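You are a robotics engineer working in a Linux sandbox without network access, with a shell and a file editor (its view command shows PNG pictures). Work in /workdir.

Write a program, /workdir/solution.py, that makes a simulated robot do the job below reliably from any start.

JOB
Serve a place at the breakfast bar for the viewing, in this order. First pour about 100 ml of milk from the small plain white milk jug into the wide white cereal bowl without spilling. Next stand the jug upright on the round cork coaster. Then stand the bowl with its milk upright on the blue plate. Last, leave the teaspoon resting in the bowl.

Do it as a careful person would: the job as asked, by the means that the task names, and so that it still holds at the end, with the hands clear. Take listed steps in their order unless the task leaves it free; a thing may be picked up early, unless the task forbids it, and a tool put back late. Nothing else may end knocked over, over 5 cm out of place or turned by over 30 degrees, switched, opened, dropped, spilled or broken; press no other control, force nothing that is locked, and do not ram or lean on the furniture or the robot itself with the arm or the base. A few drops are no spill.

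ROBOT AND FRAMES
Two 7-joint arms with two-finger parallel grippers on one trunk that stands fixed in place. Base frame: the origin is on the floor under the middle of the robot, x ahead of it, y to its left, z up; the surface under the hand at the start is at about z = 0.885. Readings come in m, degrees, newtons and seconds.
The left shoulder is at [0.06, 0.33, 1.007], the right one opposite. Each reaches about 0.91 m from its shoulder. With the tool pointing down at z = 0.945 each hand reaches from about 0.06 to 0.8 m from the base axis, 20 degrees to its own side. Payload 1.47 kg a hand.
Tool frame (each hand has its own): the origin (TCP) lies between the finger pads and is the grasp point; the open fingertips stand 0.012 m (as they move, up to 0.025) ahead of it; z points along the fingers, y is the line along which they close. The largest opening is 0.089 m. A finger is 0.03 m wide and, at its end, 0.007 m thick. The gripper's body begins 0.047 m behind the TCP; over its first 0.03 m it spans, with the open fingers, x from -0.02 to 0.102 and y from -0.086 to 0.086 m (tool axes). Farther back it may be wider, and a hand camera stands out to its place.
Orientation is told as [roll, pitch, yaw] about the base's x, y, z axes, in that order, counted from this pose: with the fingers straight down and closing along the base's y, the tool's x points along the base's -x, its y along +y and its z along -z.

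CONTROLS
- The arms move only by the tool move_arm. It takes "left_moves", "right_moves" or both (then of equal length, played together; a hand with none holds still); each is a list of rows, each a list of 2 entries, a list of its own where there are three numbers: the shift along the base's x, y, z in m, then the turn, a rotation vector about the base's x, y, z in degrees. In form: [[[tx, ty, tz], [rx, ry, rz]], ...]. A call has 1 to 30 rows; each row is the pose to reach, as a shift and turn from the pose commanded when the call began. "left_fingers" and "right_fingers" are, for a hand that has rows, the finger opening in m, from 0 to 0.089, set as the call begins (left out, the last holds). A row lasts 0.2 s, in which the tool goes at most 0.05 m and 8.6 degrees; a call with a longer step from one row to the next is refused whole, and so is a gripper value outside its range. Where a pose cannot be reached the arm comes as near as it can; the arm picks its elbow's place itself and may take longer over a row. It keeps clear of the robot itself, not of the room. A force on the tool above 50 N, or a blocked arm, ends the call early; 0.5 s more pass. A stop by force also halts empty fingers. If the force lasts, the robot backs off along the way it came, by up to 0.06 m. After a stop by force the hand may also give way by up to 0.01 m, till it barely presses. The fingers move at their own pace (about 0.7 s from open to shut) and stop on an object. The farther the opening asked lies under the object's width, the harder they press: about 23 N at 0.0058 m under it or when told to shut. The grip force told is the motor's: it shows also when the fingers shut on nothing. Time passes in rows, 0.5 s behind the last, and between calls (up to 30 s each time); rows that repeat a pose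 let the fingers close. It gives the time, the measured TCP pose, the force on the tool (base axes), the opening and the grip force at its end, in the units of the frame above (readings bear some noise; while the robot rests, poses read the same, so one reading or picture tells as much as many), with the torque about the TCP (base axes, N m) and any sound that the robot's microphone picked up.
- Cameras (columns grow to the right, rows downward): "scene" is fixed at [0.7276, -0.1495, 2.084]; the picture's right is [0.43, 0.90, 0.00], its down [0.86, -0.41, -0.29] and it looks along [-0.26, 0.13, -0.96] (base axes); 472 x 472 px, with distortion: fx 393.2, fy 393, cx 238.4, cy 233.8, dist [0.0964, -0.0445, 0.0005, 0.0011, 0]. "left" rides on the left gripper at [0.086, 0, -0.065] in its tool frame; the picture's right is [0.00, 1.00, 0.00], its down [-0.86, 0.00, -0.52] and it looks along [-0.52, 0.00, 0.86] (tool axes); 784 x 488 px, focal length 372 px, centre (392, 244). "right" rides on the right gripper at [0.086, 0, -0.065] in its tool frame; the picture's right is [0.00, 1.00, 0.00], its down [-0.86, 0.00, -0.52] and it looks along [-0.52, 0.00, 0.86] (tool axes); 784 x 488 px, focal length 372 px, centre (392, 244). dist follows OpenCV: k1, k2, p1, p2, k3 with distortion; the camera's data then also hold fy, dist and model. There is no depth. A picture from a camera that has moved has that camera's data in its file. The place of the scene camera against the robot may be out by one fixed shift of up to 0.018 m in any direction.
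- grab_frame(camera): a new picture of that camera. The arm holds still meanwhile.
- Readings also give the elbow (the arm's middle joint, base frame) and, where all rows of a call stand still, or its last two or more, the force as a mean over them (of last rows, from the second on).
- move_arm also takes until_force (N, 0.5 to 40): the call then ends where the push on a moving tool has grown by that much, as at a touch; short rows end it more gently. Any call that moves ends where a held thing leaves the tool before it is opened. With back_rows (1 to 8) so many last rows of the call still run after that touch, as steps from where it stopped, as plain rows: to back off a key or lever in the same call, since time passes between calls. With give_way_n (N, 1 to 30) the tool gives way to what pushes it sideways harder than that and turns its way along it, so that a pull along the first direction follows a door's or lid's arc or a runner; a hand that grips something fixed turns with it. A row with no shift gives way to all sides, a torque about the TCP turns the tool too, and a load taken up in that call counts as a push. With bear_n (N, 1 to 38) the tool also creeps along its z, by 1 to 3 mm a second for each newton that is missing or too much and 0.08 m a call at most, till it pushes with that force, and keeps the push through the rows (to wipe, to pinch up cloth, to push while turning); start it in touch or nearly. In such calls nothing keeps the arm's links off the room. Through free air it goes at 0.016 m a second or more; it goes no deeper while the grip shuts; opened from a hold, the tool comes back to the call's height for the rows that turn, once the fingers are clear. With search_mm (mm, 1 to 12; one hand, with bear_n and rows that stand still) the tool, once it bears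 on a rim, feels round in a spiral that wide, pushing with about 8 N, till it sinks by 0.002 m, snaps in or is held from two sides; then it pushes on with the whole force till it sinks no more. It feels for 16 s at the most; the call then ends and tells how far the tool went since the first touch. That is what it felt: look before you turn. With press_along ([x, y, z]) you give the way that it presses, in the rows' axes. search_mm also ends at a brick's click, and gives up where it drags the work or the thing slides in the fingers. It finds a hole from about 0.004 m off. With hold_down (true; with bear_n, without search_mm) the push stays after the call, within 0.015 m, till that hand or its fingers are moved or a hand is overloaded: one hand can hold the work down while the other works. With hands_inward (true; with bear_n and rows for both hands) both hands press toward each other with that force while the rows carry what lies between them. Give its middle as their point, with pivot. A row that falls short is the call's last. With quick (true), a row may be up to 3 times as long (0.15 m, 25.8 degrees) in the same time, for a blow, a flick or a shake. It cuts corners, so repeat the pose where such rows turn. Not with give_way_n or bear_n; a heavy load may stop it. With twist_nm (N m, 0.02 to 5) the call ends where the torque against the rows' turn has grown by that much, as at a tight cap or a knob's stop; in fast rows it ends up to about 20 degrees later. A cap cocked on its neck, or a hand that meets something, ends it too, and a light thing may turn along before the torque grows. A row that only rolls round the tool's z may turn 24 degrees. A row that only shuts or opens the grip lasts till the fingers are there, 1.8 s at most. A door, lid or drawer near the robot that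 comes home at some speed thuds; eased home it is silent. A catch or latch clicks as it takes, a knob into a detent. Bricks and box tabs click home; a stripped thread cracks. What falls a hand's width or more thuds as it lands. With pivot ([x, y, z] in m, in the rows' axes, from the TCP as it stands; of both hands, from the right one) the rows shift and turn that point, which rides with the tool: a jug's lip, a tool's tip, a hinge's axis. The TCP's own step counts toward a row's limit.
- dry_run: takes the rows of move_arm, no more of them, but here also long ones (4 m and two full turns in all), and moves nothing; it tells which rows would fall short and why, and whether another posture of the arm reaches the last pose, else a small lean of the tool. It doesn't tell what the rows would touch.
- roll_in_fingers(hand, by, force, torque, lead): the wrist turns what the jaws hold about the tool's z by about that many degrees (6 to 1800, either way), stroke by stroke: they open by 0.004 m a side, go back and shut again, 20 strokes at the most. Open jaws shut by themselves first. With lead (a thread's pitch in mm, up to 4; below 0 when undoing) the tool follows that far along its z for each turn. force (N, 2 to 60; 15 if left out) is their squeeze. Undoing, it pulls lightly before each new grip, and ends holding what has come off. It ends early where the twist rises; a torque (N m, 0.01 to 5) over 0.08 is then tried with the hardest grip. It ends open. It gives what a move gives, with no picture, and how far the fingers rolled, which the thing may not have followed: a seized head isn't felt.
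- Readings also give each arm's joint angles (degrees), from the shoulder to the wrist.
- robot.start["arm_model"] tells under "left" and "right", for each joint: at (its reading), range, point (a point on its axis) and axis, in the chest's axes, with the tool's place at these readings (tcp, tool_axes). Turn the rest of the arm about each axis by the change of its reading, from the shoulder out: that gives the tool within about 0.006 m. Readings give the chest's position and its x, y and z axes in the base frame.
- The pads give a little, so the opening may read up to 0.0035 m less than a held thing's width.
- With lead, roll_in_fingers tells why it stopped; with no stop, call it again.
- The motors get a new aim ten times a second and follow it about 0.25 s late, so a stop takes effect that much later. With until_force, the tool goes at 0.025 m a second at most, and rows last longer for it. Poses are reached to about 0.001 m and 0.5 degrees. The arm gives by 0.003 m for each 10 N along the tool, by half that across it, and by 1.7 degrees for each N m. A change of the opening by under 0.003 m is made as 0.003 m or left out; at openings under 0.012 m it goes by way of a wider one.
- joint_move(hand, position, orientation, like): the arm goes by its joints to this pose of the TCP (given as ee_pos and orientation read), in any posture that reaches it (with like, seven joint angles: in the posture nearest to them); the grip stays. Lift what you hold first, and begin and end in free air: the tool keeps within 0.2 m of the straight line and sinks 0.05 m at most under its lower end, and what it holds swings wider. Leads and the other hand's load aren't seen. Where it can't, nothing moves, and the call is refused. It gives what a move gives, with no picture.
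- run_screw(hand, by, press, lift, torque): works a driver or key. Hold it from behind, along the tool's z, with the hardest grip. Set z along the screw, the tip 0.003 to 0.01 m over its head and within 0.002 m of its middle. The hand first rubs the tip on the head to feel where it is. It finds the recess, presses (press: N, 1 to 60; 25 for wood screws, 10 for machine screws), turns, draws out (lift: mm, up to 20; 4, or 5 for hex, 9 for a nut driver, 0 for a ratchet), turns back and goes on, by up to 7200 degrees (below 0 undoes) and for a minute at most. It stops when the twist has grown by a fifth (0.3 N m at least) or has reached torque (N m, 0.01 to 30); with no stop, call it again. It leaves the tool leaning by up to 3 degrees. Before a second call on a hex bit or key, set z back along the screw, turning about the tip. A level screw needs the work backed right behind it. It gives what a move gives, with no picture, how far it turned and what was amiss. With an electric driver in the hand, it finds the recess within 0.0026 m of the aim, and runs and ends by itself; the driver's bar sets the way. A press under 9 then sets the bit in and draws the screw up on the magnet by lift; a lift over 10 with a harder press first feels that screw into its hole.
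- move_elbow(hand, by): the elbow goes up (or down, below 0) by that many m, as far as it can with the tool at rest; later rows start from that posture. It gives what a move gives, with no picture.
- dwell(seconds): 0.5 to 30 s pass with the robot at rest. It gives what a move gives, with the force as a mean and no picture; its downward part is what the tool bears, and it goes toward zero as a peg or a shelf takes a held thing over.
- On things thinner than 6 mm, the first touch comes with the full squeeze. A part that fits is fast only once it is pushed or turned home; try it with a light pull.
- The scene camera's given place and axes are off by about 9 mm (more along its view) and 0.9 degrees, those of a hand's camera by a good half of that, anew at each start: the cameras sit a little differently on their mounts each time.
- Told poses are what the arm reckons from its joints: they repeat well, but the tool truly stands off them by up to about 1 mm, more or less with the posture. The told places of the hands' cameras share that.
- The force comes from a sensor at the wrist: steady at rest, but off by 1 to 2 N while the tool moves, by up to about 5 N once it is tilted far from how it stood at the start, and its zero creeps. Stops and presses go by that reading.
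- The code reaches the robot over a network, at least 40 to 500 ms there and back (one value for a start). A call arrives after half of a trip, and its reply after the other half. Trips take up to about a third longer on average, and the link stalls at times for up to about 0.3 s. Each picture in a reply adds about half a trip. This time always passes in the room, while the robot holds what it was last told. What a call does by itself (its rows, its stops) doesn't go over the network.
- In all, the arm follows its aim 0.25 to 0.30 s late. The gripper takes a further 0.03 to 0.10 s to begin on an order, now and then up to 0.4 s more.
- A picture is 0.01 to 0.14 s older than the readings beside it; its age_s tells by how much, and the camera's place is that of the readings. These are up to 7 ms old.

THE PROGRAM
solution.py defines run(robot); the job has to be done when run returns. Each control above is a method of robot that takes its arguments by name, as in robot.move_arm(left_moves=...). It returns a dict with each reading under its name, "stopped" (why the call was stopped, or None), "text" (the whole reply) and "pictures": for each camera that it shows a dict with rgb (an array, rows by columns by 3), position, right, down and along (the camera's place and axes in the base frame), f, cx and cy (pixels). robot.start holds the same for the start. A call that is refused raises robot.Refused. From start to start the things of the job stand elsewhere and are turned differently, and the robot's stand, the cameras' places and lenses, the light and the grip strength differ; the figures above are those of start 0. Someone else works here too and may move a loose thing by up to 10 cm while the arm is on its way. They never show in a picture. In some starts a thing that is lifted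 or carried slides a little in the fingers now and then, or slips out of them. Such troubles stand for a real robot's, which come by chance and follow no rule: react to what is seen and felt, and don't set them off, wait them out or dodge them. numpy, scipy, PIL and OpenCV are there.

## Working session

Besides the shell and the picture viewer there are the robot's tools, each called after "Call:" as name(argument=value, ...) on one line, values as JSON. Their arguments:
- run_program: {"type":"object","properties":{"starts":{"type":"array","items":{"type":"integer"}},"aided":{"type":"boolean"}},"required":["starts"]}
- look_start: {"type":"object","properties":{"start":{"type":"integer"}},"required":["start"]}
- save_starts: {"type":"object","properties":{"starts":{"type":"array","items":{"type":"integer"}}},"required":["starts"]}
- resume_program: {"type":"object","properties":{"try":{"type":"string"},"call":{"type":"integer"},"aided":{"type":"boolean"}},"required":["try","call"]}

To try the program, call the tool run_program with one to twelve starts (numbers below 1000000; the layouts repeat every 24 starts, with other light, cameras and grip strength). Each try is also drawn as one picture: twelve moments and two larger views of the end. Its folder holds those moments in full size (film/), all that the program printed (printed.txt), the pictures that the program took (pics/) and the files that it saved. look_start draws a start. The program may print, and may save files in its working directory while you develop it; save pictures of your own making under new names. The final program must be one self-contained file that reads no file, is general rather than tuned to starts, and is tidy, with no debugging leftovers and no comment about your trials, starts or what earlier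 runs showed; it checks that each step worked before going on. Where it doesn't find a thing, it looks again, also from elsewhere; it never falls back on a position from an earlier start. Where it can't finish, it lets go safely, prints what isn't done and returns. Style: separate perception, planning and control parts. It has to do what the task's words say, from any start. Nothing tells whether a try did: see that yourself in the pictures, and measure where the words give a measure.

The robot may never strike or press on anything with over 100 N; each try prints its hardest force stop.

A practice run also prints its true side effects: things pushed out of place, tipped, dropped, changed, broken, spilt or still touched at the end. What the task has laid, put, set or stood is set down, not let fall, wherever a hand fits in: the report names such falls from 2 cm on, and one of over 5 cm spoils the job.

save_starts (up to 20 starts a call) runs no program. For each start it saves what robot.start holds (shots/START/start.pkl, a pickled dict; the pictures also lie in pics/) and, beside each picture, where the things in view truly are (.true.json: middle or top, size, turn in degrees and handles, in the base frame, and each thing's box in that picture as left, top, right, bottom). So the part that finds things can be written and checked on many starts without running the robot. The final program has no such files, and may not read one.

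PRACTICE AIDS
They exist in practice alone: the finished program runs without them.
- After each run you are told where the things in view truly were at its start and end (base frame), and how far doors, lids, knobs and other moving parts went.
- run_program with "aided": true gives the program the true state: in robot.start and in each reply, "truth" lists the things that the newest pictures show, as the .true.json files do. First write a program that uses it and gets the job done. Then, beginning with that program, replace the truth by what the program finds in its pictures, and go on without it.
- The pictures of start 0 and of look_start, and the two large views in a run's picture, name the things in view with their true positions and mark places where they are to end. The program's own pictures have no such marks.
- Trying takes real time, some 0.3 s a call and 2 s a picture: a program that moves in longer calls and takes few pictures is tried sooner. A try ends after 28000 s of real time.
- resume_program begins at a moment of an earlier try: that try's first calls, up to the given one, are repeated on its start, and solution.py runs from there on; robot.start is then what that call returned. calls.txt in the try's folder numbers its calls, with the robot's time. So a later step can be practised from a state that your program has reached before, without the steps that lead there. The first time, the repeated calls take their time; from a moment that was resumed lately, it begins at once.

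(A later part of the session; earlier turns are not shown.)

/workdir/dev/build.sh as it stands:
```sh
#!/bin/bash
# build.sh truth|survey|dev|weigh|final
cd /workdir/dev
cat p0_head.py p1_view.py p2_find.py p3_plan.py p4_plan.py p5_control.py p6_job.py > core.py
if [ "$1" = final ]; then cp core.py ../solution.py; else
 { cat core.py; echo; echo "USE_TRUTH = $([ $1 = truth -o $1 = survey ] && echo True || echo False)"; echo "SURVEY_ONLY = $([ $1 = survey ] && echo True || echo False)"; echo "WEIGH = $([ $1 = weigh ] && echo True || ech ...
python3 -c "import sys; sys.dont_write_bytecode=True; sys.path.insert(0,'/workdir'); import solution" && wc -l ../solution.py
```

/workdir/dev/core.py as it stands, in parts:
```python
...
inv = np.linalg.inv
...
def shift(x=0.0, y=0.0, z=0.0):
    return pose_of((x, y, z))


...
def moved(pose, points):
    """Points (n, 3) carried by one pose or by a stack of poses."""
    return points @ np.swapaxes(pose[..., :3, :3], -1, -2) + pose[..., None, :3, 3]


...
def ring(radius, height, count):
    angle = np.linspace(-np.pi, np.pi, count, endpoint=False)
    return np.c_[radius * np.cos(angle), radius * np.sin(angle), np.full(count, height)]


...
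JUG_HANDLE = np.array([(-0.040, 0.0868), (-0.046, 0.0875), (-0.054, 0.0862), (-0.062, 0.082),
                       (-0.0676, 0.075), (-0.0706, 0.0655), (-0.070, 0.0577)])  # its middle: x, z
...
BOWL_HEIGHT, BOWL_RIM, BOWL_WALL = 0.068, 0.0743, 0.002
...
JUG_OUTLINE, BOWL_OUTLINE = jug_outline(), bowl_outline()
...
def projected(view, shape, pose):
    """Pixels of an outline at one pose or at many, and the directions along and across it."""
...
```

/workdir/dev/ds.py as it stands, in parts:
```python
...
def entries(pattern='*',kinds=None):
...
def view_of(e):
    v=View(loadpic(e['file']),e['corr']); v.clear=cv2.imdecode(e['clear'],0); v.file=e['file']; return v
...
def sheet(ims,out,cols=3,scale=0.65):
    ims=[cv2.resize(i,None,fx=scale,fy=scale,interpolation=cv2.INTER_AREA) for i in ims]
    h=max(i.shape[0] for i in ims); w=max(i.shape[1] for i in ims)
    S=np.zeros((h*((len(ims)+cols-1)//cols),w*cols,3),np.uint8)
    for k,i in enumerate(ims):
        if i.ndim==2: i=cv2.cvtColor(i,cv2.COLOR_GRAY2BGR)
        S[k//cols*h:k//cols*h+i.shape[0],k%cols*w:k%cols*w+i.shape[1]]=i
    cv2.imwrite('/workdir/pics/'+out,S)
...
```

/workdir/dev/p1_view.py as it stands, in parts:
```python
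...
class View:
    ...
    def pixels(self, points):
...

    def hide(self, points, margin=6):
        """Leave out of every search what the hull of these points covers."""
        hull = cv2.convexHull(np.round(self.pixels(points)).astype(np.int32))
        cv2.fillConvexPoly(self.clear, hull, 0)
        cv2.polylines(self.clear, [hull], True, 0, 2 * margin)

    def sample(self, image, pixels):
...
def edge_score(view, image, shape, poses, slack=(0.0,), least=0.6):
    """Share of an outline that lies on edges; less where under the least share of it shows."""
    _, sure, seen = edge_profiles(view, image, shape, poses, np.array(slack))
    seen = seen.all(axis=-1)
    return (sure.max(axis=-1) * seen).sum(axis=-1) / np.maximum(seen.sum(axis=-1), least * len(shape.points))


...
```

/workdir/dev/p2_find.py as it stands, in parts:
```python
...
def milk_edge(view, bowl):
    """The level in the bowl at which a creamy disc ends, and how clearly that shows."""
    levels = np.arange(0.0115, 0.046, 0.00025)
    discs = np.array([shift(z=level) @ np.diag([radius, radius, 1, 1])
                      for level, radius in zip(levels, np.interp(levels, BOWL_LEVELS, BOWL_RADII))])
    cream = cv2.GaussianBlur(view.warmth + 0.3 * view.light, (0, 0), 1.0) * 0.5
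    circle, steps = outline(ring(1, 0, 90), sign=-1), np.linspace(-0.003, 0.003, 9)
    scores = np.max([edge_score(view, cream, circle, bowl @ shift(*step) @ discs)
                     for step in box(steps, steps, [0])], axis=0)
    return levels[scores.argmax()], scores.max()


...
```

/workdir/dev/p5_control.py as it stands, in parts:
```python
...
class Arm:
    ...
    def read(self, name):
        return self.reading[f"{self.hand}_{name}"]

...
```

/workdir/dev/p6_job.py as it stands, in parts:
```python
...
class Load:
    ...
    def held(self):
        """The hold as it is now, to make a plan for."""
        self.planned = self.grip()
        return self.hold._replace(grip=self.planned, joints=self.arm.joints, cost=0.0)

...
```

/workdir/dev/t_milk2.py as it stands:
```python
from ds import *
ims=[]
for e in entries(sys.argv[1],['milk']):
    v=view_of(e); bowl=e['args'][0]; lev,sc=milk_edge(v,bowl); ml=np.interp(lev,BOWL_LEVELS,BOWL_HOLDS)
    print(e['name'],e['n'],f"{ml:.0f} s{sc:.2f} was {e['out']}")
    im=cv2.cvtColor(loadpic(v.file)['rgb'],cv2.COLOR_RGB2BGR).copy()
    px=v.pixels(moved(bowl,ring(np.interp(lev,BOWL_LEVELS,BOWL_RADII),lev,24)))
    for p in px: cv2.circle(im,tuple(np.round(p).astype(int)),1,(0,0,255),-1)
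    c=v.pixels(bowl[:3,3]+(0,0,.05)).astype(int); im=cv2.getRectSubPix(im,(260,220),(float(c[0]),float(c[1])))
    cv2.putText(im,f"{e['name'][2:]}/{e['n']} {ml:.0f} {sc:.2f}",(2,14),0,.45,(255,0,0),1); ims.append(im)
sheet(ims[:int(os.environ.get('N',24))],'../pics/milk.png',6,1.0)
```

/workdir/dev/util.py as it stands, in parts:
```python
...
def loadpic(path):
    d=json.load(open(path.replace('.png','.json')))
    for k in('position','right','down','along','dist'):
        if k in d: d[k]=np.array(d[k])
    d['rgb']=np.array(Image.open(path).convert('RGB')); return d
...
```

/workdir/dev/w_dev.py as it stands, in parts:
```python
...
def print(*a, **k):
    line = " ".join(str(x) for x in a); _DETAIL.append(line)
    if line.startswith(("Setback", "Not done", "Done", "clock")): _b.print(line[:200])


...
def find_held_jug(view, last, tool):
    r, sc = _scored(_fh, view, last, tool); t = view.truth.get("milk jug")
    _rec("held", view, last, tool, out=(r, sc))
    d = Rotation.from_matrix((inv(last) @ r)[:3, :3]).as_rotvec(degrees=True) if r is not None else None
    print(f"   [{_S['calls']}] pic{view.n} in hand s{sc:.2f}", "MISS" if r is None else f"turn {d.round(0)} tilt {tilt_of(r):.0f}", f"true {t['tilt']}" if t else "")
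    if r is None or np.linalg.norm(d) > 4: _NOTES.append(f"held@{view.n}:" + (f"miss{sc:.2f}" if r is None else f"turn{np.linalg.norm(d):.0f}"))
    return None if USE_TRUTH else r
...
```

View /workdir/pics/milk.png

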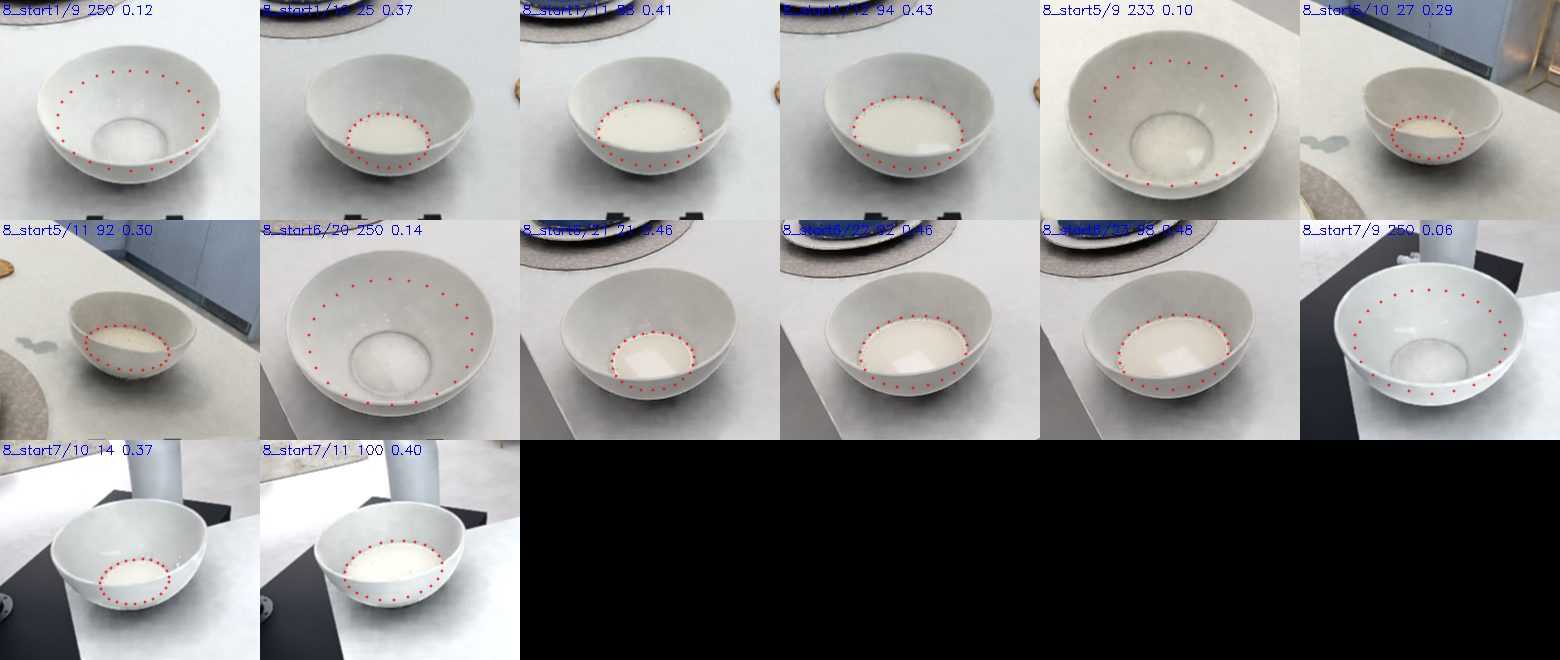

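```bash
cd /workdir/runs; cat 028_start5/printed.txt | cut -c1-400 | head -20; sed -n 10,50p 028_start5/detail.txt | cut -c1-170; grep -i "spil" */calls.txt | head -3; ls 028_start5/film 028_start5/pics | tr '\n' ' '
```

```text
Setback: the left arm can't reach [0.22 0.   1.06]
Setback: no way to handle the jug
Setback: no way to handle the jug
Setback: no way to handle the jug
Setback: no way to handle the jug
Setback: no way to handle the jug
Setback: no way to handle the jug
Setback: no place to put the jug down
Setback: no place to put the jug down
Setback: no place to put the jug down
Setback: no place to put the jug down
Setback: no place to put the jug down
Setback: no place to put the jug down
Not done: take the hands clear
Not done: stand the jug on the coaster
Not done: stand the bowl on the plate
Not done: leave the spoon in the bowl
held@9:turn18 ml0/0.10 w21 held@10:turn4 ml0/0.29 w75 held@11:turn5 ml0/0.30
clock 187.9 calls 67 pics 11 cpu 68
   [10] pic4 plate:  (0.4490,0.0146,0.885) h0 s0.99 d203 err [-1.  -0.4  0. ] 0
   [10] pic2 spoon:  (0.3800,0.3664,0.885) h-92 s0.73 d309 err [-4.   0.4  0. ] -0
   map 111 395
[10] t=20 PLAN jug left pitch 24 skew 90 goal (0.4920,-0.2077,0.978) h-135
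   [15] pic5 jug:  (0.7641,-0.0472,0.885) h-57 s0.93 d2 err [-0.4  0.4  0.1] 0
   [17] pic6 jug:  (0.7648,-0.0479,0.886) h-57 s0.92 d1 err [ 0.2 -0.2  0.9] 0
   [21] pic7 close jug 0.90 d0.8 true-exp [-0.3 -0.1 -0.9] -0 tilt 0
   [23] pic8 close jug 0.81 d1.2 true-exp [-0.3 -0.1 -0.9] -0 tilt 0
   [24] shut gap 0.0168 force 27.9 F [0.6, -0.1, 0.8] z 0.9521
   [25] way 0.61/0.44 foot mm [20 23 48 48 48 48 48 48 48 37 62 93]
   [29] pic9 in hand s0.80 turn [-17.   6.   1.] tilt 18 true 14
   pic9 held jug tilt 14/18 off [ 11. -18. -21.] gap 0.0148
   [29] pic9 bowl:  (0.4303,-0.2671,0.886) h0 s0.85 d2 err [ 0.3 -0.1  0.8] 0
   pic9 MILK None [0.044  0.0988]
   [29] way 0.23/0.22 foot mm [91 89 89 90 90 90 91 92 92 93 93 94]
   [39] TIP to rest 125 weighed 21
   [39] way 0.33/0.32 foot mm [ 94  94  94  94  94  94  94  94  94  94 101 107]
   [42] pic10 in hand s0.83 turn [-2.  3.  1.] tilt 4 true 3
   pic10 held jug tilt 3/4 off [ 2. -6. -5.] gap 0.0144
   [42] pic10 bowl:  (0.4292,-0.2657,0.886) h0 s0.84 d2 err [-0.8  1.3  0.8] 0
   pic10 MILK None [0.016  0.2862]
   [42] way 0.32/0.32 foot mm [104  91  91  91  92  92  92  93  93  93  94  94]
   [52] TIP to rest 46 weighed 75
   [52] way 0.36/0.35 foot mm [ 94  94  94  94  94  94  94  94  94  94 103 111]
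   DRY left hand would fall short: row 15 (row 15: the arm would meet the robot's body; short by 0.021 m and 0.0 degrees; another posture of the arm reaches the last pose
Setback: the left arm can't reach [0.22 0.   1.06]
[54] t=123 PLAN jug left pitch 4 skew 85 goal (0.4722,-0.1912,0.979) h-120
   [54] way 0.38/0.38 foot mm [ 94  94  94  94  94  94  94  94  94  94 102 111]
   [57] pic11 in hand s0.89 turn [-3.  4.  0.] tilt 5 true 4
   pic11 held jug tilt 4/5 off [ 1. -2. -4.] gap 0.014
   [57] pic11 bowl:  (0.4271,-0.2654,0.886) h0 s0.81 d2 err [-2.9  1.6  0.8] 0
   pic11 MILK None [0.0278 0.304 ]
Setback: no way to handle the jug
Setback: no way to handle the jug
Setback: no way to handle the jug
Setback: no way to handle the jug
Setback: no way to handle the jug
Setback: no way to handle the jug
Setback: no place to put the jug down
Setback: no place to put the jug down
Setback: no place to put the jug down
028_start5/film: 00_0s.png 01_14s.png 02_38s.png 03_51s.png 04_66s.png 05_77s.png 06_92s.png 07_104s.png 08_120s.png 09_144s.png 10_167s.png 11_188s.png  028_start5/pics: 000_left.json 000_left.png 000_right.json 000_right.png 000_scene.json 000_scene.png 004_left.json 004_left.png 006_left.json 006_left.png 010_right.json 010_right.png 013_right.json 013_right.png 020_left.json 020_left.png 022_left.json 022_left.png 027_left.json 027_left.png 030_left.json 030_left.png 037_left.json 037_left.png 055_left.json 055_left.png 074_left.json 074_left.png 
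```

View /workdir/runs/028_start5/film.png

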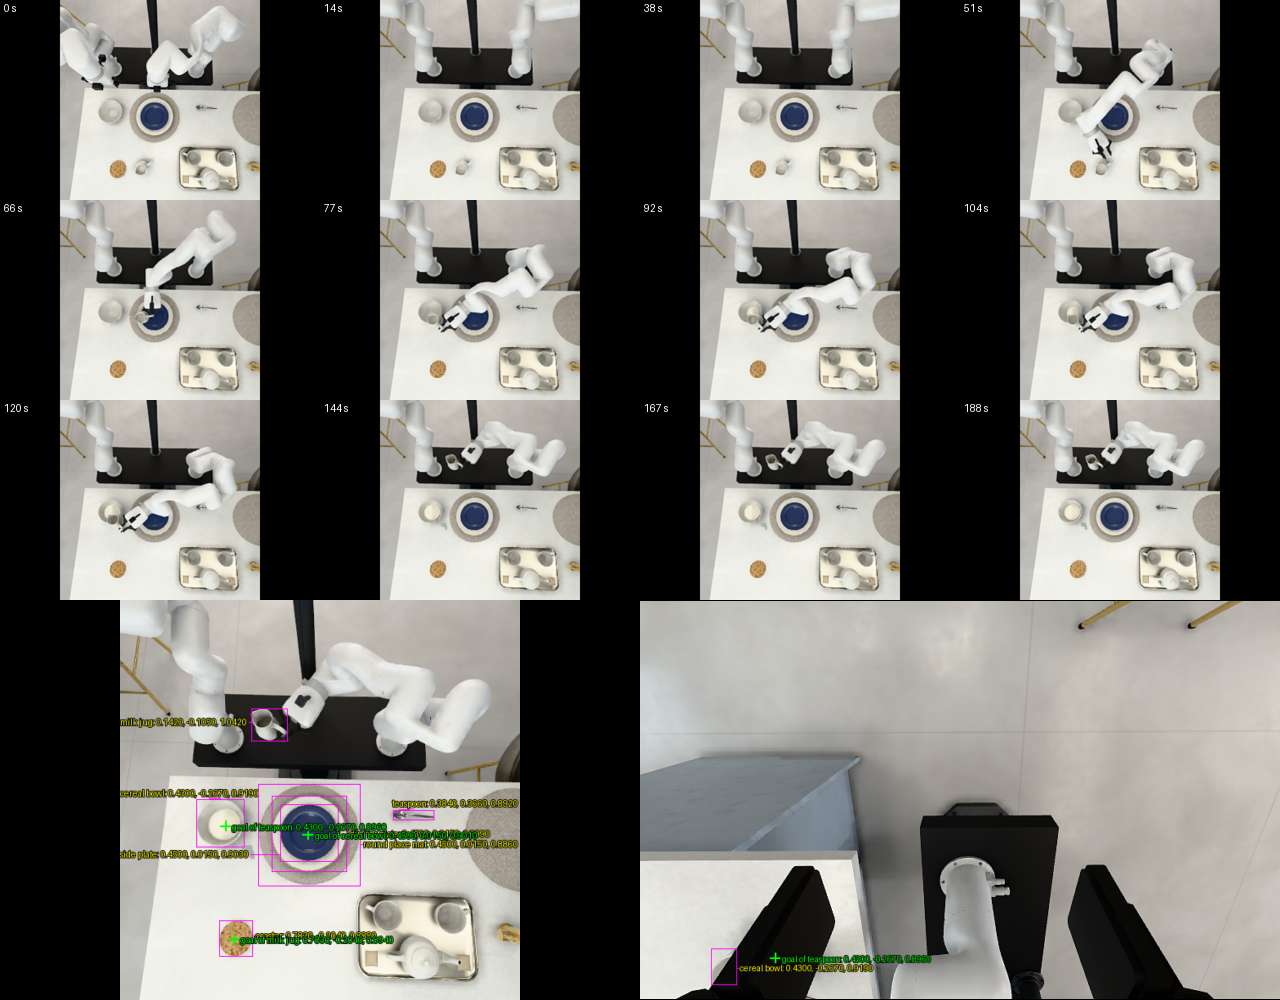

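```bash
cd /workdir/dev; export OMP_NUM_THREADS=1 OPENBLAS_NUM_THREADS=1; python3 - <<'E'
s=open('p2_find.py').read()
s=s.replace('''    scores = np.max([edge_score(view, cream, circle, bowl @ shift(*step) @ discs)
''','''    inside = view.within(moved(bowl, ring(BOWL_RIM - 3 * BOWL_WALL, BOWL_HEIGHT, 60)))
    scores = np.max([edge_score(inside, cream, circle, bowl @ shift(*step) @ discs, least=0.4)
''')
open('p2_find.py','w').write(s)
s=open('p1_view.py').read()
s=s.replace('''    def hide(self, points, margin=6):
        """Leave out of every search what the hull of these points covers."""
        hull = cv2.convexHull(np.round(self.pixels(points)).astype(np.int32))
        cv2.fillConvexPoly(self.clear, hull, 0)
        cv2.polylines(self.clear, [hull], True, 0, 2 * margin)
''','''    def hull(self, points):
        return cv2.convexHull(np.round(self.pixels(points)).astype(np.int32))

    def hide(self, points, margin=6):
        """Leave out of every search what the hull of these points covers."""
        cv2.fillConvexPoly(self.clear, self.hull(points), 0)
        cv2.polylines(self.clear, [self.hull(points)], True, 0, 2 * margin)

    def within(self, points):
        """This view with only what the hull of these points covers."""
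        view = copy.copy(self)
        view.clear = self.clear & cv2.fillConvexPoly(np.zeros_like(self.clear), self.hull(points), 1)
        return view
''')
open('p1_view.py','w').write(s)
E
python3 t_milk2.py '02[3-8]*' | sed 's/was \([0-9]*\)\.[0-9]*/was \1/; s/_start/s/' | tr '\n' ';'; ./build.sh dev
```

```text
026s0 9 14 s0.01 was None;026s0 10 29 s0.70 was 29;026s0 11 83 s0.73 was 82;026s0 12 102 s0.74 was 101;026s1 9 10 s0.12 was None;026s1 10 29 s0.72 was 28;026s1 11 104 s0.78 was 99;026s2 9 10 s0.01 was None;026s2 10 47 s0.71 was 47;026s2 11 100 s0.75 was 101;027s2 9 10 s0.03 was None;027s2 10 10 s0.71 was None;027s2 11 89 s0.76 was None;027s2 12 117 s0.78 was None;027s5 9 10 s0.02 was None;027s5 10 56 s0.02 was None;027s5 11 19 s0.65 was None;027s5 12 108 s0.75 was None;027s6 15 10 s0.08 was None;027s6 16 15 s0.74 was 10;027s6 17 100 s0.83 was 95;028s1 9 10 s0.07 was None;028s1 10 25 s0.70 was None;028s1 11 88 s0.77 was 87;028s1 12 94 s0.78 was 94;028s5 9 10 s0.02 was None;028s5 10 18 s0.64 was None;028s5 11 83 s0.75 was None;028s6 20 10 s0.13 was None;028s6 21 23 s0.73 was 21;028s6 22 94 s0.82 was 92;028s6 23 102 s0.82 was 97;028s7 9 10 s0.10 was None;028s7 10 10 s0.74 was None;028s7 11 100 s0.80 was 99;1990 ../solution.py
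```

Call:
run_program(starts=[5,6,7,19], aided=true)

```text
start 5: the program ran to its end; ended at 457 s after 258 calls; force stops 0; side effects: none; picture: runs/029_start5/film.png
truly, at the start (base frame, m): milk jug middle [0.755, -0.033, 0.935], turned 123.0 degrees; cereal bowl middle [0.43, -0.267, 0.919], turned 140.0 degrees; coaster middle [0.783, -0.204, 0.888], turned 155.0 degrees; side plate middle [0.45, 0.015, 0.903], turned -90.0 degrees; teaspoon middle [0.384, 0.366, 0.892], turned -92.0 degrees; dinner plate middle [0.45, 0.015, 0.899], turned -90.0 degrees; round place mat middle [0.45, 0.015, 0.886], turned -90.0 degrees
truly, at the end (base frame, m): milk jug middle [0.791, -0.18, 0.941], turned 98.0 degrees; cereal bowl middle [0.454, 0.014, 0.932], turned -173.0 degrees; coaster middle [0.783, -0.204, 0.888], turned 155.0 degrees; side plate middle [0.45, 0.015, 0.903], turned -90.0 degrees; teaspoon middle [0.486, -0.005, 0.947], turned 150.0 degrees
truly, parts that move: tap lever turns from 0 (shut) to 50 (open) degrees: 0 at the start, 0 to 0 on the way, 0 at the end
Done, with about 94 ml of milk in the bowl
swing10 [L3] ml0/0.02 slid [h4] ml0/0.02 held@12:turn6 r125w33 held@13:turn10 [h3] ml17/0.73 gap-jug14.0>13.3 gap-jug13.3>12.3 r99w64 held@16:turn10 [h3] ml91/0.77 gap-jug12.3>11.6 r125w1 held@19:turn4 ml91/0.77 r116w-6 ml92/0.77 r108w-7 held@23:turn5 [h3] ml91/0.77 r113w-8 held@26:miss0.44 ml91/0.79 held@27:miss0.41 r104w-8 held@28:miss0.42 ml91/0.77 held@29:miss0.41 r95w-4 held@30:miss0.44 ml91/0.78 held@31:miss0.42 r86w-8 held@32:miss0.38 ml94/0.78 [h2] held@33:miss0.37 held@34:miss0.31 close-jug@35:-0.06 close-jug@36:-0.05 close-jug@37:-0.03 close-jug@38:-0.05 close-jug@39:-0.09 close-jug@40:-0.07 close-bowl@45:0.53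 streak0.37
clock 457.2 calls 258 pics 53 cpu 60

start 6: the program ran to its end; ended at 378 s after 202 calls; force stops 0; side effects: none; picture: runs/029_start6/film.png
truly, at the start (base frame, m): milk jug middle [0.911, 0.14, 0.935], turned 41.0 degrees; cereal bowl middle [0.404, -0.247, 0.919], turned -65.0 degrees; coaster middle [0.882, -0.043, 0.888], turned -86.0 degrees; side plate middle [0.5, 0.115, 0.903], turned -90.0 degrees; teaspoon middle [0.528, 0.582, 0.892], turned -20.0 degrees; dinner plate middle [0.5, 0.115, 0.899], turned -90.0 degrees; round place mat middle [0.5, 0.115, 0.886], turned -90.0 degrees
truly, at the end (base frame, m): milk jug middle [0.879, -0.028, 0.941], turned 55.0 degrees; cereal bowl middle [0.504, 0.112, 0.932], turned -52.0 degrees; coaster middle [0.882, -0.043, 0.888], turned -86.0 degrees; side plate middle [0.499, 0.114, 0.903], turned -89.0 degrees; teaspoon middle [0.512, 0.144, 0.946], turned -107.0 degrees
truly, parts that move: tap lever turns from 0 (shut) to 50 (open) degrees: 0 at the start, 0 to 0 on the way, 0 at the end
Setback: stopped in row 11 (left hand): the held thing left the tool; the commanded pose is now the measured one
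Setback: left hand to [ 0.59 -0.16  0.95]: stopped in row 3 (left hand): the arm was blocked (forearm on something outside); the commanded pose is now the measured one
Done, with about 98 ml of milk in the bowl
swing9 [L12stop] [L4] jug@9:moved89 [L5] gap-jug16.4>14.8 held@14:turn13 [h5] ml0/0.03 r125w-2 ml17/0.69 r42w104 ml98/0.63 [h10stop] [h9stop] way11 held@21:turn5 [L3] held@28:turn5 way105 gap-jug16.4>14.8 held@29:turn9 [h5] gap-bowl12.9>12.1 streak0.25
clock 378.0 calls 202 pics 46 cpu 74

start 7: the program ran to its end; ended at 137 s after 77 calls; force stops 0; side effects: milk jug is still touched; picture: runs/029_start7/film.png
truly, at the start (base frame, m): milk jug middle [0.877, 0.027, 0.935], turned -84.0 degrees; cereal bowl middle [0.205, 0.004, 0.919], turned 56.0 degrees; coaster middle [0.589, -0.309, 0.888], turned 32.0 degrees; side plate middle [0.576, 0.223, 0.903], turned -135.0 degrees; teaspoon middle [0.785, 0.376, 0.892], turned -5.0 degrees; dinner plate middle [0.576, 0.223, 0.899], turned -135.0 degrees; round place mat middle [0.576, 0.223, 0.886], turned -135.0 degrees
truly, at the end (base frame, m): milk jug middle [0.877, 0.027, 0.956], turned -83.0 degrees; cereal bowl middle [0.67, -0.197, 0.919], turned -18.0 degrees; coaster middle [0.589, -0.309, 0.888], turned 32.0 degrees; side plate middle [0.576, 0.223, 0.903], turned -135.0 degrees; teaspoon middle [0.785, 0.376, 0.892], turned -5.0 degrees; tea bag middle [0.989, 0.097, 0.894]; teacup middle [0.916, 0.216, 0.92], turned -155.0 degrees; teapot lid middle [1.07, 0.207, 0.992], turned -135.0 degrees; teapot middle [1.071, 0.209, 0.936], turned -135.0 degrees; tea tray middle [1.036, 0.244, 0.893], turned -135.0 degrees; dinner plate middle [0.576, 0.223, 0.899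], turned -135.0 degrees; round place mat middle [0.576, 0.223, 0.886], turned -135.0 degrees; teacup middle [1.064, 0.364, 0.92], turned 65.0 degrees; tea bag middle [1.185, 0.293, 0.894]
Setback: left hand to [ 0.55 -0.13  1.05]: out of reach
Setback: left hand to [ 0.6  -0.08  1.05]: out of reach
Setback: left hand to [ 0.71 -0.03  0.98]: out of reach
Setback: left hand to [ 0.69 -0.07  0.98]: out of reach
Setback: left hand to [ 0.61 -0.1   0.98]: out of reach
Setback: left hand to [ 0.72 -0.08  0.98]: out of reach
Setback: left hand to [ 0.67 -0.08  0.98]: out of reach
Setback: left hand to [ 0.69 -0.01  0.98]: out of reach
Setback: left hand to [ 0.73 -0.04  0.98]: out of reach
Setback: left hand to [ 0.63 -0.11  0.98]: out of reach
Setback: left hand to [ 0.52 -0.12  0.98]: out of reach
Setback: left hand to [ 0.53 -0.11  0.98]: out of reach
Setback: left hand to [0.4  0.08 0.98]: out of reach
Setback: left hand to [0.39 0.09 0.98]: out of reach
Setback: left hand to [ 0.39 -0.21  0.98]: out of reach
Setback: left hand to [0.39 0.06 0.98]: out of reach
Not done: take the hands clear
Not done: pour the milk into the bowl
Not done: stand the jug on the coaster
Not done: stand the bowl on the plate
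Not done: leave the spoon in the bowl
swing9 [bowl] close-bowl@8:0.54 [L5] way123 [h3] way123 [h7stop] way123 [h7stop] way123 [h8stop] way123 [h9stop] way123 [h10stop] way123 [h11stop] way123 way123 way123 way123 way123 way123 way123 way123 way123
clock 136.4 calls 77 pics 12 cpu 43

start 19: the program ran to its end; ended at 291 s after 158 calls; force stops 0; side effects: none; picture: runs/029_start19/film.png
truly, at the start (base frame, m): milk jug middle [0.842, -0.15, 0.935], turned -106.0 degrees; cereal bowl middle [0.263, -0.453, 0.919], turned -178.0 degrees; coaster middle [0.712, -0.377, 0.888], turned -14.0 degrees; side plate middle [0.35, -0.035, 0.903], turned -90.0 degrees; teaspoon middle [0.329, 0.418, 0.892], turned -37.0 degrees; teacup middle [0.595, 0.41, 0.92], turned 110.0 degrees; round place mat middle [0.35, 0.655, 0.887], turned -90.0 degrees; tap lever middle [0.64, 0.545, 0.966], turned to 0.0 degrees (shut 0.0, open 50.0); teacup middle [0.595, 0.2, 0.92], turned -110.0 degrees; teapot lid middle [0.71, 0.303, 0.992], turned -90.0 degrees; washing-up liquid pump middle [0.588, 0.73, 1.043], slid to -0.0 (shut 0.0, open 0.013); tea tray middle [0.66, 0.305, 0.893], turned -90.0 degrees; teapot middle [0.71, 0.305, 0.936], turned -90.0 degrees
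truly, at the end (base frame, m): milk jug middle [0.697, -0.385, 0.941], turned -135.0 degrees; cereal bowl middle [0.352, -0.036, 0.932], turned -87.0 degrees; coaster middle [0.712, -0.377, 0.888], turned -14.0 degrees; side plate middle [0.35, -0.035, 0.903], turned -90.0 degrees; teaspoon middle [0.385, -0.035, 0.946], turned 179.0 degrees
truly, parts that move: tap lever turns from 0 (shut) to 50 (open) degrees: 0 at the start, 0 to 0 on the way, 0 at the end; washing-up liquid pump slides from 0 (shut) to 13 (open) mm: -0 at the start, -0 to -0 on the way, -0 at the end
Setback: right hand to [ 0.19 -0.31  1.04]: out of reach
Done, with about 98 ml of milk in the bowl
swing11 [R10stop] [R4] ml0/0.05 [h2] ml0/0.04 r125w35 ml23/0.75 r48w82 ml98/0.80 [h1] streak0.41
clock 290.7 calls 158 pics 36 cpu 54
```

```bash
cd /workdir/runs; sed -n '13,200p' 029_start5/detail.txt | grep -v "MILK\| bowl: \| way " | cut -c1-130 | head -90; cd ../dev; cat mos.py
```

```text
   map 112 401
[10] t=20 PLAN jug left pitch 18 skew 90 cost 3.4 goal (0.4740,-0.1939,0.978) h-120
   [15] pic5 jug:  (0.7642,-0.0479,0.885) h-57 s0.94 d2 err [-0.4 -0.2  0.3] -0
   [17] pic6 jug:  (0.7646,-0.0476,0.886) h-57 s0.93 d1 err [0.1 0.1 0.7] 0
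   [21] pic7 close jug 0.91 d0.7 true-exp [ 0.  -0.2 -0.7] -0 tilt 0
   [23] pic8 close jug 0.76 d1.2 true-exp [ 0.  -0.2 -0.7] -0 tilt 0
   [24] shut gap 0.0164 force 27.5 F [1.3, -0.9, -0.3] z 0.9512
   [29] pic9 in hand s0.69 turn [-2.  2. -1.] tilt 17 true 16
   pic9 held jug tilt 16/17 off [ 10.  -8. -12.] gap 0.0156
   [33] pic10 in hand s0.83 turn [-2.  1.  1.] tilt 2 true 1
   pic10 held jug tilt 1/2 off [ 0. -2. -2.] gap 0.0156
   [33] TIP to rest 125 weighed None
[33] t=78 PLAN jug left pitch 13 skew 89 cost 3.6 goal (0.4742,-0.1927,0.978) h-120
   [36] pic11 in hand s0.70 turn [ 1.  1. -1.] tilt 18 true 17
   pic11 held jug tilt 17/18 off [ 11.  -9. -13.] gap 0.0152
   [40] pic12 in hand s0.83 turn [-5.  2.  1.] tilt 6 true 3
   pic12 held jug tilt 3/6 off [ 5. -6. -7.] gap 0.0148
   [47] TIP to rest 125 weighed 32.673267326732685
   [50] pic13 in hand s0.91 turn [-7.  5.  4.] tilt 31 true 29
   pic13 held jug tilt 29/31 off [ 19. -17. -25.] gap 0.014
[50] t=110 PLAN jug left pitch 11 skew 84 cost 3.1 goal (0.5053,-0.2242,0.979) h-150
   [53] pic14 in hand s0.91 turn [1. 0. 1.] tilt 30 true 29
   pic14 held jug tilt 29/30 off [  9. -22. -22.] gap 0.014
   [57] pic15 in hand s0.85 turn [0. 0. 0.] tilt 9 true 7
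   pic15 held jug tilt 7/9 off [ 2. -6. -5.] gap 0.014
   [59] GAP ('jug', 0.014) -> 0.0133
   [61] GAP ('jug', 0.0133) -> 0.0123
   [64] TIP to rest 99 weighed 64.35643564356435
   [67] pic16 in hand s0.87 turn [-3.  9. -0.] tilt 35 true 33
   pic16 held jug tilt 33/35 off [  4. -28. -28.] gap 0.012
[67] t=140 PLAN jug left pitch 11 skew 83 cost 3.1 goal (0.5051,-0.2239,0.978) h-150
   [69] pic17 in hand s0.91 turn [0. 0. 0.] tilt 34 true 33
   pic17 held jug tilt 33/34 off [ 11. -25. -25.] gap 0.0123
   [73] pic18 in hand s0.86 turn [ 0.  0. -0.] tilt 13 true 11
   pic18 held jug tilt 11/13 off [ 5. -9. -7.] gap 0.0123
   [79] GAP ('jug', 0.0123) -> 0.0116
   [80] TIP to rest 125 weighed 0.990099009901013
   [83] pic19 in hand s0.86 turn [-3.  3. -0.] tilt 36 true 35
   pic19 held jug tilt 35/36 off [ 11. -26. -25.] gap 0.0116
   [87] pic20 in hand s0.83 turn [-0.  0.  0.] tilt 16 true 14
   pic20 held jug tilt 14/16 off [  7. -11. -10.] gap 0.0116
   [94] TIP to rest 116 weighed -5.940594059405946
   [97] pic21 in hand s0.87 turn [-0. -0.  1.] tilt 37 true 35
   pic21 held jug tilt 35/37 off [ 13. -27. -26.] gap 0.0116
   [101] pic22 in hand s0.81 turn [-0.  0.  0.] tilt 16 true 14
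   pic22 held jug tilt 14/16 off [  6. -13. -10.] gap 0.0116
   [108] TIP to rest 108 weighed -6.9306930693069155
   [111] pic23 in hand s0.86 turn [ 4.  2. -1.] tilt 33 true 32
   pic23 held jug tilt 32/33 off [  8. -26. -24.] gap 0.0116
[111] t=214 PLAN jug left pitch 11 skew 83 cost 3.2 goal (0.5050,-0.2238,0.978) h-150
   [113] pic24 in hand s0.88 turn [-0.  0.  0.] tilt 34 true 32
   pic24 held jug tilt 32/34 off [ 11. -25. -24.] gap 0.0116
   [117] pic25 in hand s0.81 turn [ 0.  0. -0.] tilt 13 true 11
   pic25 held jug tilt 11/13 off [  5. -10.  -8.] gap 0.0116
   [124] TIP to rest 113 weighed -7.920792079207928
   [127] pic26 in hand s0.44 MISS true 30
   pic26 held jug tilt 30/33 off [ 17. -32. -35.] gap 0.0112
   [131] pic27 in hand s0.41 MISS true 10
   pic27 held jug tilt 10/13 off [ 13. -18. -15.] gap 0.0112
   [138] TIP to rest 104 weighed -7.920792079207928
   [141] pic28 in hand s0.42 MISS true 30
   pic28 held jug tilt 30/34 off [ 18. -32. -35.] gap 0.0112
   [145] pic29 in hand s0.41 MISS true 10
   pic29 held jug tilt 10/13 off [ 12. -18. -15.] gap 0.0112
   [152] TIP to rest 95 weighed -3.960396039603964
   [155] pic30 in hand s0.44 MISS true 30
   pic30 held jug tilt 30/34 off [ 17. -32. -35.] gap 0.0112
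   [159] pic31 in hand s0.42 MISS true 10
   pic31 held jug tilt 10/13 off [ 12. -18. -15.] gap 0.0112
   [166] TIP to rest 86 weighed -7.920792079207884
   [169] pic32 in hand s0.38 MISS true 31
   pic32 held jug tilt 31/33 off [ 17. -30. -35.] gap 0.0108
[169] t=314 PLAN jug left pitch 11 skew 83 cost 2.1 goal (0.7787,-0.1993,0.911) h-75
   [172] pic33 in hand s0.37 MISS true 35
   pic33 held jug tilt 35/34 off [ 36.  10. -41.] gap 0.0104
   [172] pic33 coaster:  (0.7790,-0.2044,0.885) h0 s1.00 d5 err [-4.  -0.4  0. ] 0
   [175] pic34 in hand s0.31 MISS true 16
   pic34 held jug tilt 16/13 off [ 23.  10. -22.] gap 0.0104
   [182] pic35 close jug -0.06 MISS true-exp [-3.  15.8  0. ] -7 tilt 0
   [185] pic36 close jug -0.05 MISS true-exp [-3.  15.8  0. ] -7 tilt 0
   [187] pic37 close jug -0.03 MISS true-exp [-3.  15.8  0. ] -7 tilt 0
   [190] pic38 close jug -0.05 MISS true-exp [-3.  15.8  0. ] -7 tilt 0
   [192] pic39 close jug -0.09 MISS true-exp [-3.  15.8  0. ] -7 tilt 0
   [195] pic40 close jug -0.07 MISS true-exp [-3.  15.8  0. ] -7 tilt 0
   [195] release jug dz 18.5 gap 0.03
   [199] pic41 jug:  (0.7930,-0.1978,0.891) h-81 s0.91 d15 err [-0.4 -0.5  0.3] 1
   [199] pic41 coaster:  (0.7799,-0.2043,0.885) h0 s0.93 d1 err [-3.1 -0.3  0. ] 0
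[199] t=353 PLAN bowl right pitch 70 skew -60 cost 0.2 goal (0.4457,0.0158,0.918) h45
   [211] pic44 close bowl 0.61 d0.3 true-exp [-0.9 -0.8 -1.3] 0 tilt 0
   [213] pic45 close bowl 0.53 d0.7 true-exp [-0.9 -0.8 -1.3] 0 tilt 0
import sys,glob
from PIL import Image,ImageDraw
def mos(files,out,cols=3,scale=0.65):
    ims=[Image.open(f).convert('RGB') for f in files]
    w,h=int(784*scale),int(488*scale)
    im=Image.new('RGB',(w*cols,h*((len(ims)+cols-1)//cols)))
    for i,(x,f) in enumerate(zip(ims,files)):
        x.thumbnail((w,h)); ImageDraw.Draw(x).text((3,3),f.split('/')[-1],fill=(255,0,0)); im.paste(x,((i%cols)*w,(i//cols)*h))
    im.save(out)
if __name__=='__main__':
    mos(sys.argv[4:],'/workdir/pics/'+sys.argv[1],int(sys.argv[2]),float(sys.argv[3]))
```

```bash
cd /workdir/dev; export OMP_NUM_THREADS=1 OPENBLAS_NUM_THREADS=1; cat > t_held.py <<'E'
from ds import *
ims=[]; want=[int(x) for x in sys.argv[2:]]
for e in entries(sys.argv[1],['held']):
    if want and e['n'] not in want: continue
    v=view_of(e); last,tool=e['args']; r=find_held_jug(v,last,tool)
    im=cv2.cvtColor(loadpic(v.file)['rgb'],cv2.COLOR_RGB2BGR).copy()
    for P,col in ((last,(0,0,255)),(r,(0,200,0))):
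        if P is not None:
            for p in projected(v,JUG_OUTLINE,P)[0]: cv2.circle(im,tuple(np.round(p).astype(int)),2,col,-1)
    cv2.putText(im,f"{e['name'][2:]}/{e['n']} was {e['out'][1]:.2f}",(4,24),0,.8,(255,0,0),2); ims.append(im)
sheet(ims[:12],'../pics/held.png',3,0.66)
E
python3 t_held.py 029_start5 9 10 16 25 26 27 32 33 34
```

```text
(no output)
```

View /workdir/pics/held.png

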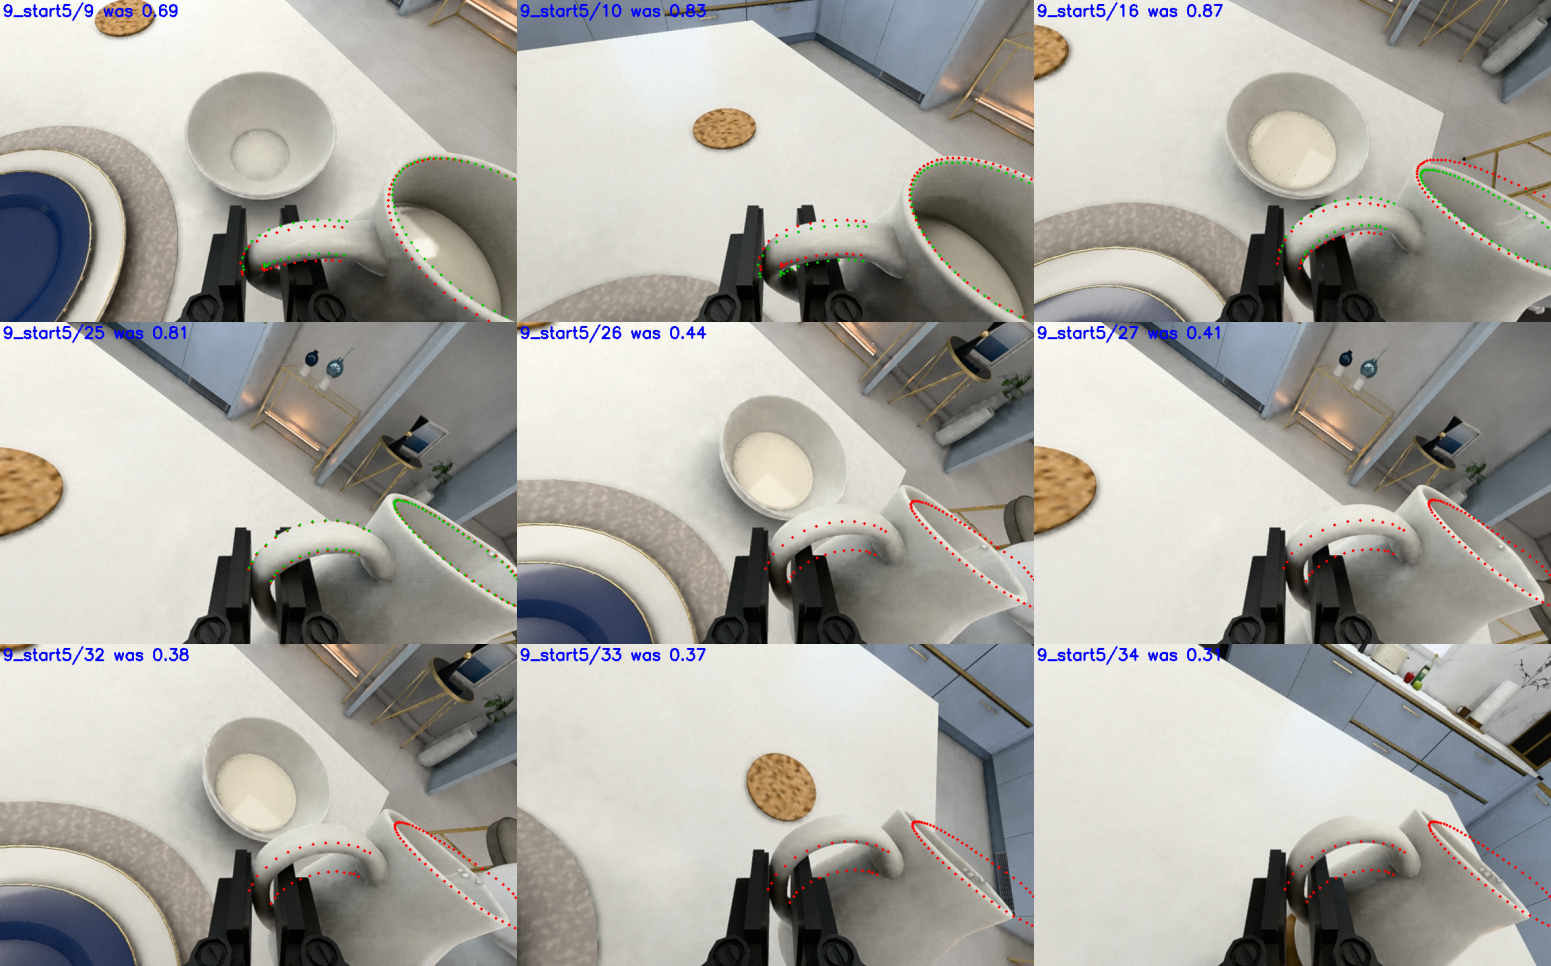

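```bash
cd /workdir/dev; export OMP_NUM_THREADS=1 OPENBLAS_NUM_THREADS=1; cat > t_seat.py <<'E'
from ds import *
import re
for run in sorted(glob.glob('/workdir/runs/'+sys.argv[1])):
    txt=open(run+'/detail.txt').read(); gaps={int(a):float(b) for a,b in re.findall(r'pic(\d+) held jug .* gap ([\d.]+)',txt)}; o=[]
    for e in entries(os.path.basename(run),['held']):
        last,tool=e['args']; r=e['out'][0]
        if r is None: o.append(f"{e['n']}:miss g{gaps.get(e['n'],0)*1000:.1f}"); continue
        seat=inv(r)@tool; H=moved(inv(seat),np.c_[JUG_HANDLE[:,0],0*JUG_HANDLE[:,0],JUG_HANDLE[:,1]])*1000
        z=seat[:3,2]; y=seat[:3,1]
        o.append(f"{e['n']}:p{-np.degrees(np.arcsin(z[2])):.0f} s{np.degrees(np.arcsin(y[2]))*np.sign(y[0]):.0f} H{H[5].round().astype(int).tolist()} g{gaps.get(e['n'],0)*1000:.1f}".replace(', ',','))
    print(os.path.basename(run),' | '.join(o))
E
python3 t_seat.py '02[789]*'
```

```text
027_start0 
027_start2 9:p14 s6 H[5,-3,2] g14.8 | 10:p10 s7 H[6,-4,0] g14.4 | 11:p7 s7 H[5,-3,2] g14.4 | 12:p7 s6 H[5,-2,1] g14.4 | 13:p8 s7 H[5,-2,4] g14.4 | 14:p5 s7 H[4,-1,-2] g14.4
027_start3 
027_start4 9:p29 s-6 H[10,-22,80] g61.9
027_start5 9:p9 s4 H[5,-3,7] g14.8 | 10:p11 s8 H[6,-3,7] g14.8 | 11:p9 s9 H[6,-3,7] g14.4 | 12:p-1 s15 H[9,-1,6] g13.3
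027_start6 9:p38 s-9 H[9,-41,70] g61.6 | 15:p15 s5 H[4,4,4] g15.2 | 16:p16 s6 H[4,4,5] g15.2 | 17:p15 s8 H[4,3,6] g14.4 | 18:p13 s7 H[4,4,6] g14.4 | 19:p13 s7 H[5,4,5] g14.4
028_start1 9:p14 s2 H[4,-5,1] g15.5 | 10:p13 s2 H[4,-6,-1] g15.5 | 11:p15 s3 H[5,-6,1] g15.5 | 12:p15 s4 H[4,-5,1] g15.5 | 13:p14 s5 H[5,-4,-2] g15.3 | 14:p15 s6 H[5,-5,-1] g15.3 | 15:p15 s6 H[5,-4,-1] g15.3
028_start5 9:p7 s6 H[6,-4,4] g14.8 | 10:p4 s8 H[7,-3,3] g14.4 | 11:p1 s12 H[7,-1,6] g14.0
028_start6 14:p58 s5 H[41,-25,71] g61.6 | 20:p16 s4 H[5,4,1] g16.0 | 21:p14 s6 H[6,4,0] g15.2 | 22:p15 s7 H[6,4,0] g14.8 | 23:p13 s6 H[6,4,-1] g14.8 | 24:p15 s7 H[6,5,0] g14.8 | 25:p12 s8 H[7,4,-2] g14.4 | 26:p12 s9 H[6,4,-1] g14.4 | 27:p13 s9 H[6,4,0] g14.4 | 28:p7 s10 H[7,4,-2] g14.0
028_start7 9:p11 s7 H[6,3,-1] g14.8 | 10:p9 s6 H[6,4,-3] g14.8 | 11:p7 s7 H[6,3,-2] g14.3 | 12:p5 s8 H[5,2,1] g14.3 | 13:p5 s7 H[4,2,0] g14.3
029_start19 9:p45 s-2 H[-65,24,-15] g62.0 | 14:p11 s3 H[3,1,3] g15.2 | 15:p12 s3 H[2,0,6] g15.2 | 16:p12 s3 H[2,0,6] g15.2 | 17:p12 s3 H[2,0,6] g15.2 | 18:p12 s3 H[2,0,6] g15.2 | 19:p10 s3 H[2,1,3] g15.2 | 20:p12 s3 H[3,1,7] g15.2 | 21:p13 s3 H[2,0,9] g15.2
029_start5 9:p15 s3 H[4,-4,4] g15.6 | 10:p13 s4 H[4,-4,1] g15.6 | 11:p14 s5 H[5,-4,2] g15.2 | 12:p9 s7 H[6,-4,0] g14.8 | 13:p1 s11 H[8,-3,3] g14.0 | 14:p2 s11 H[7,-3,5] g14.0 | 15:p2 s12 H[8,-2,5] g14.0 | 16:p-2 s20 H[12,0,7] g12.0 | 17:p-2 s20 H[12,0,6] g12.3 | 18:p-2 s20 H[11,1,8] g12.3 | 19:p-5 s23 H[12,2,10] g11.6 | 20:p-5 s23 H[12,2,9] g11.6 | 21:p-5 s23 H[13,1,7] g11.6 | 22:p-5 s24 H[14,2,7] g11.6 | 23:p-1 s26 H[14,3,6] g11.6 | 24:p-2 s26 H[15,2,5] g11.6 | 25:p-2 s27 H[15,2,5] g11.6 | 26:miss g11.2 | 27:miss g11.2 | 28:miss g11.2 | 29:miss g11.2 | 30:miss g11.2 | 31:miss g11.2 | 32:miss g10.8 | 33:miss g10.4 | 34:miss g10.4
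029_start6 14:p13 s7 H[5,-4,6] g14.8 | 15:p11 s7 H[5,-4,6] g14.8 | 16:p11 s7 H[5,-5,4] g14.8 | 17:p11 s7 H[5,-5,4] g14.8 | 18:p7 s7 H[5,-5,3] g14.8 | 19:p7 s7 H[5,-5,3] g14.4 | 20:p8 s7 H[5,-5,2] g14.4 | 21:p4 s10 H[6,-4,4] g14.0 | 28:p20 s2 H[3,-5,4] g16.4 | 29:p13 s7 H[5,-3,4] g14.8 | 30:p12 s7 H[5,-3,3] g14.8 | 31:p12 s7 H[3,-4,1] g14.8
029_start7 
```

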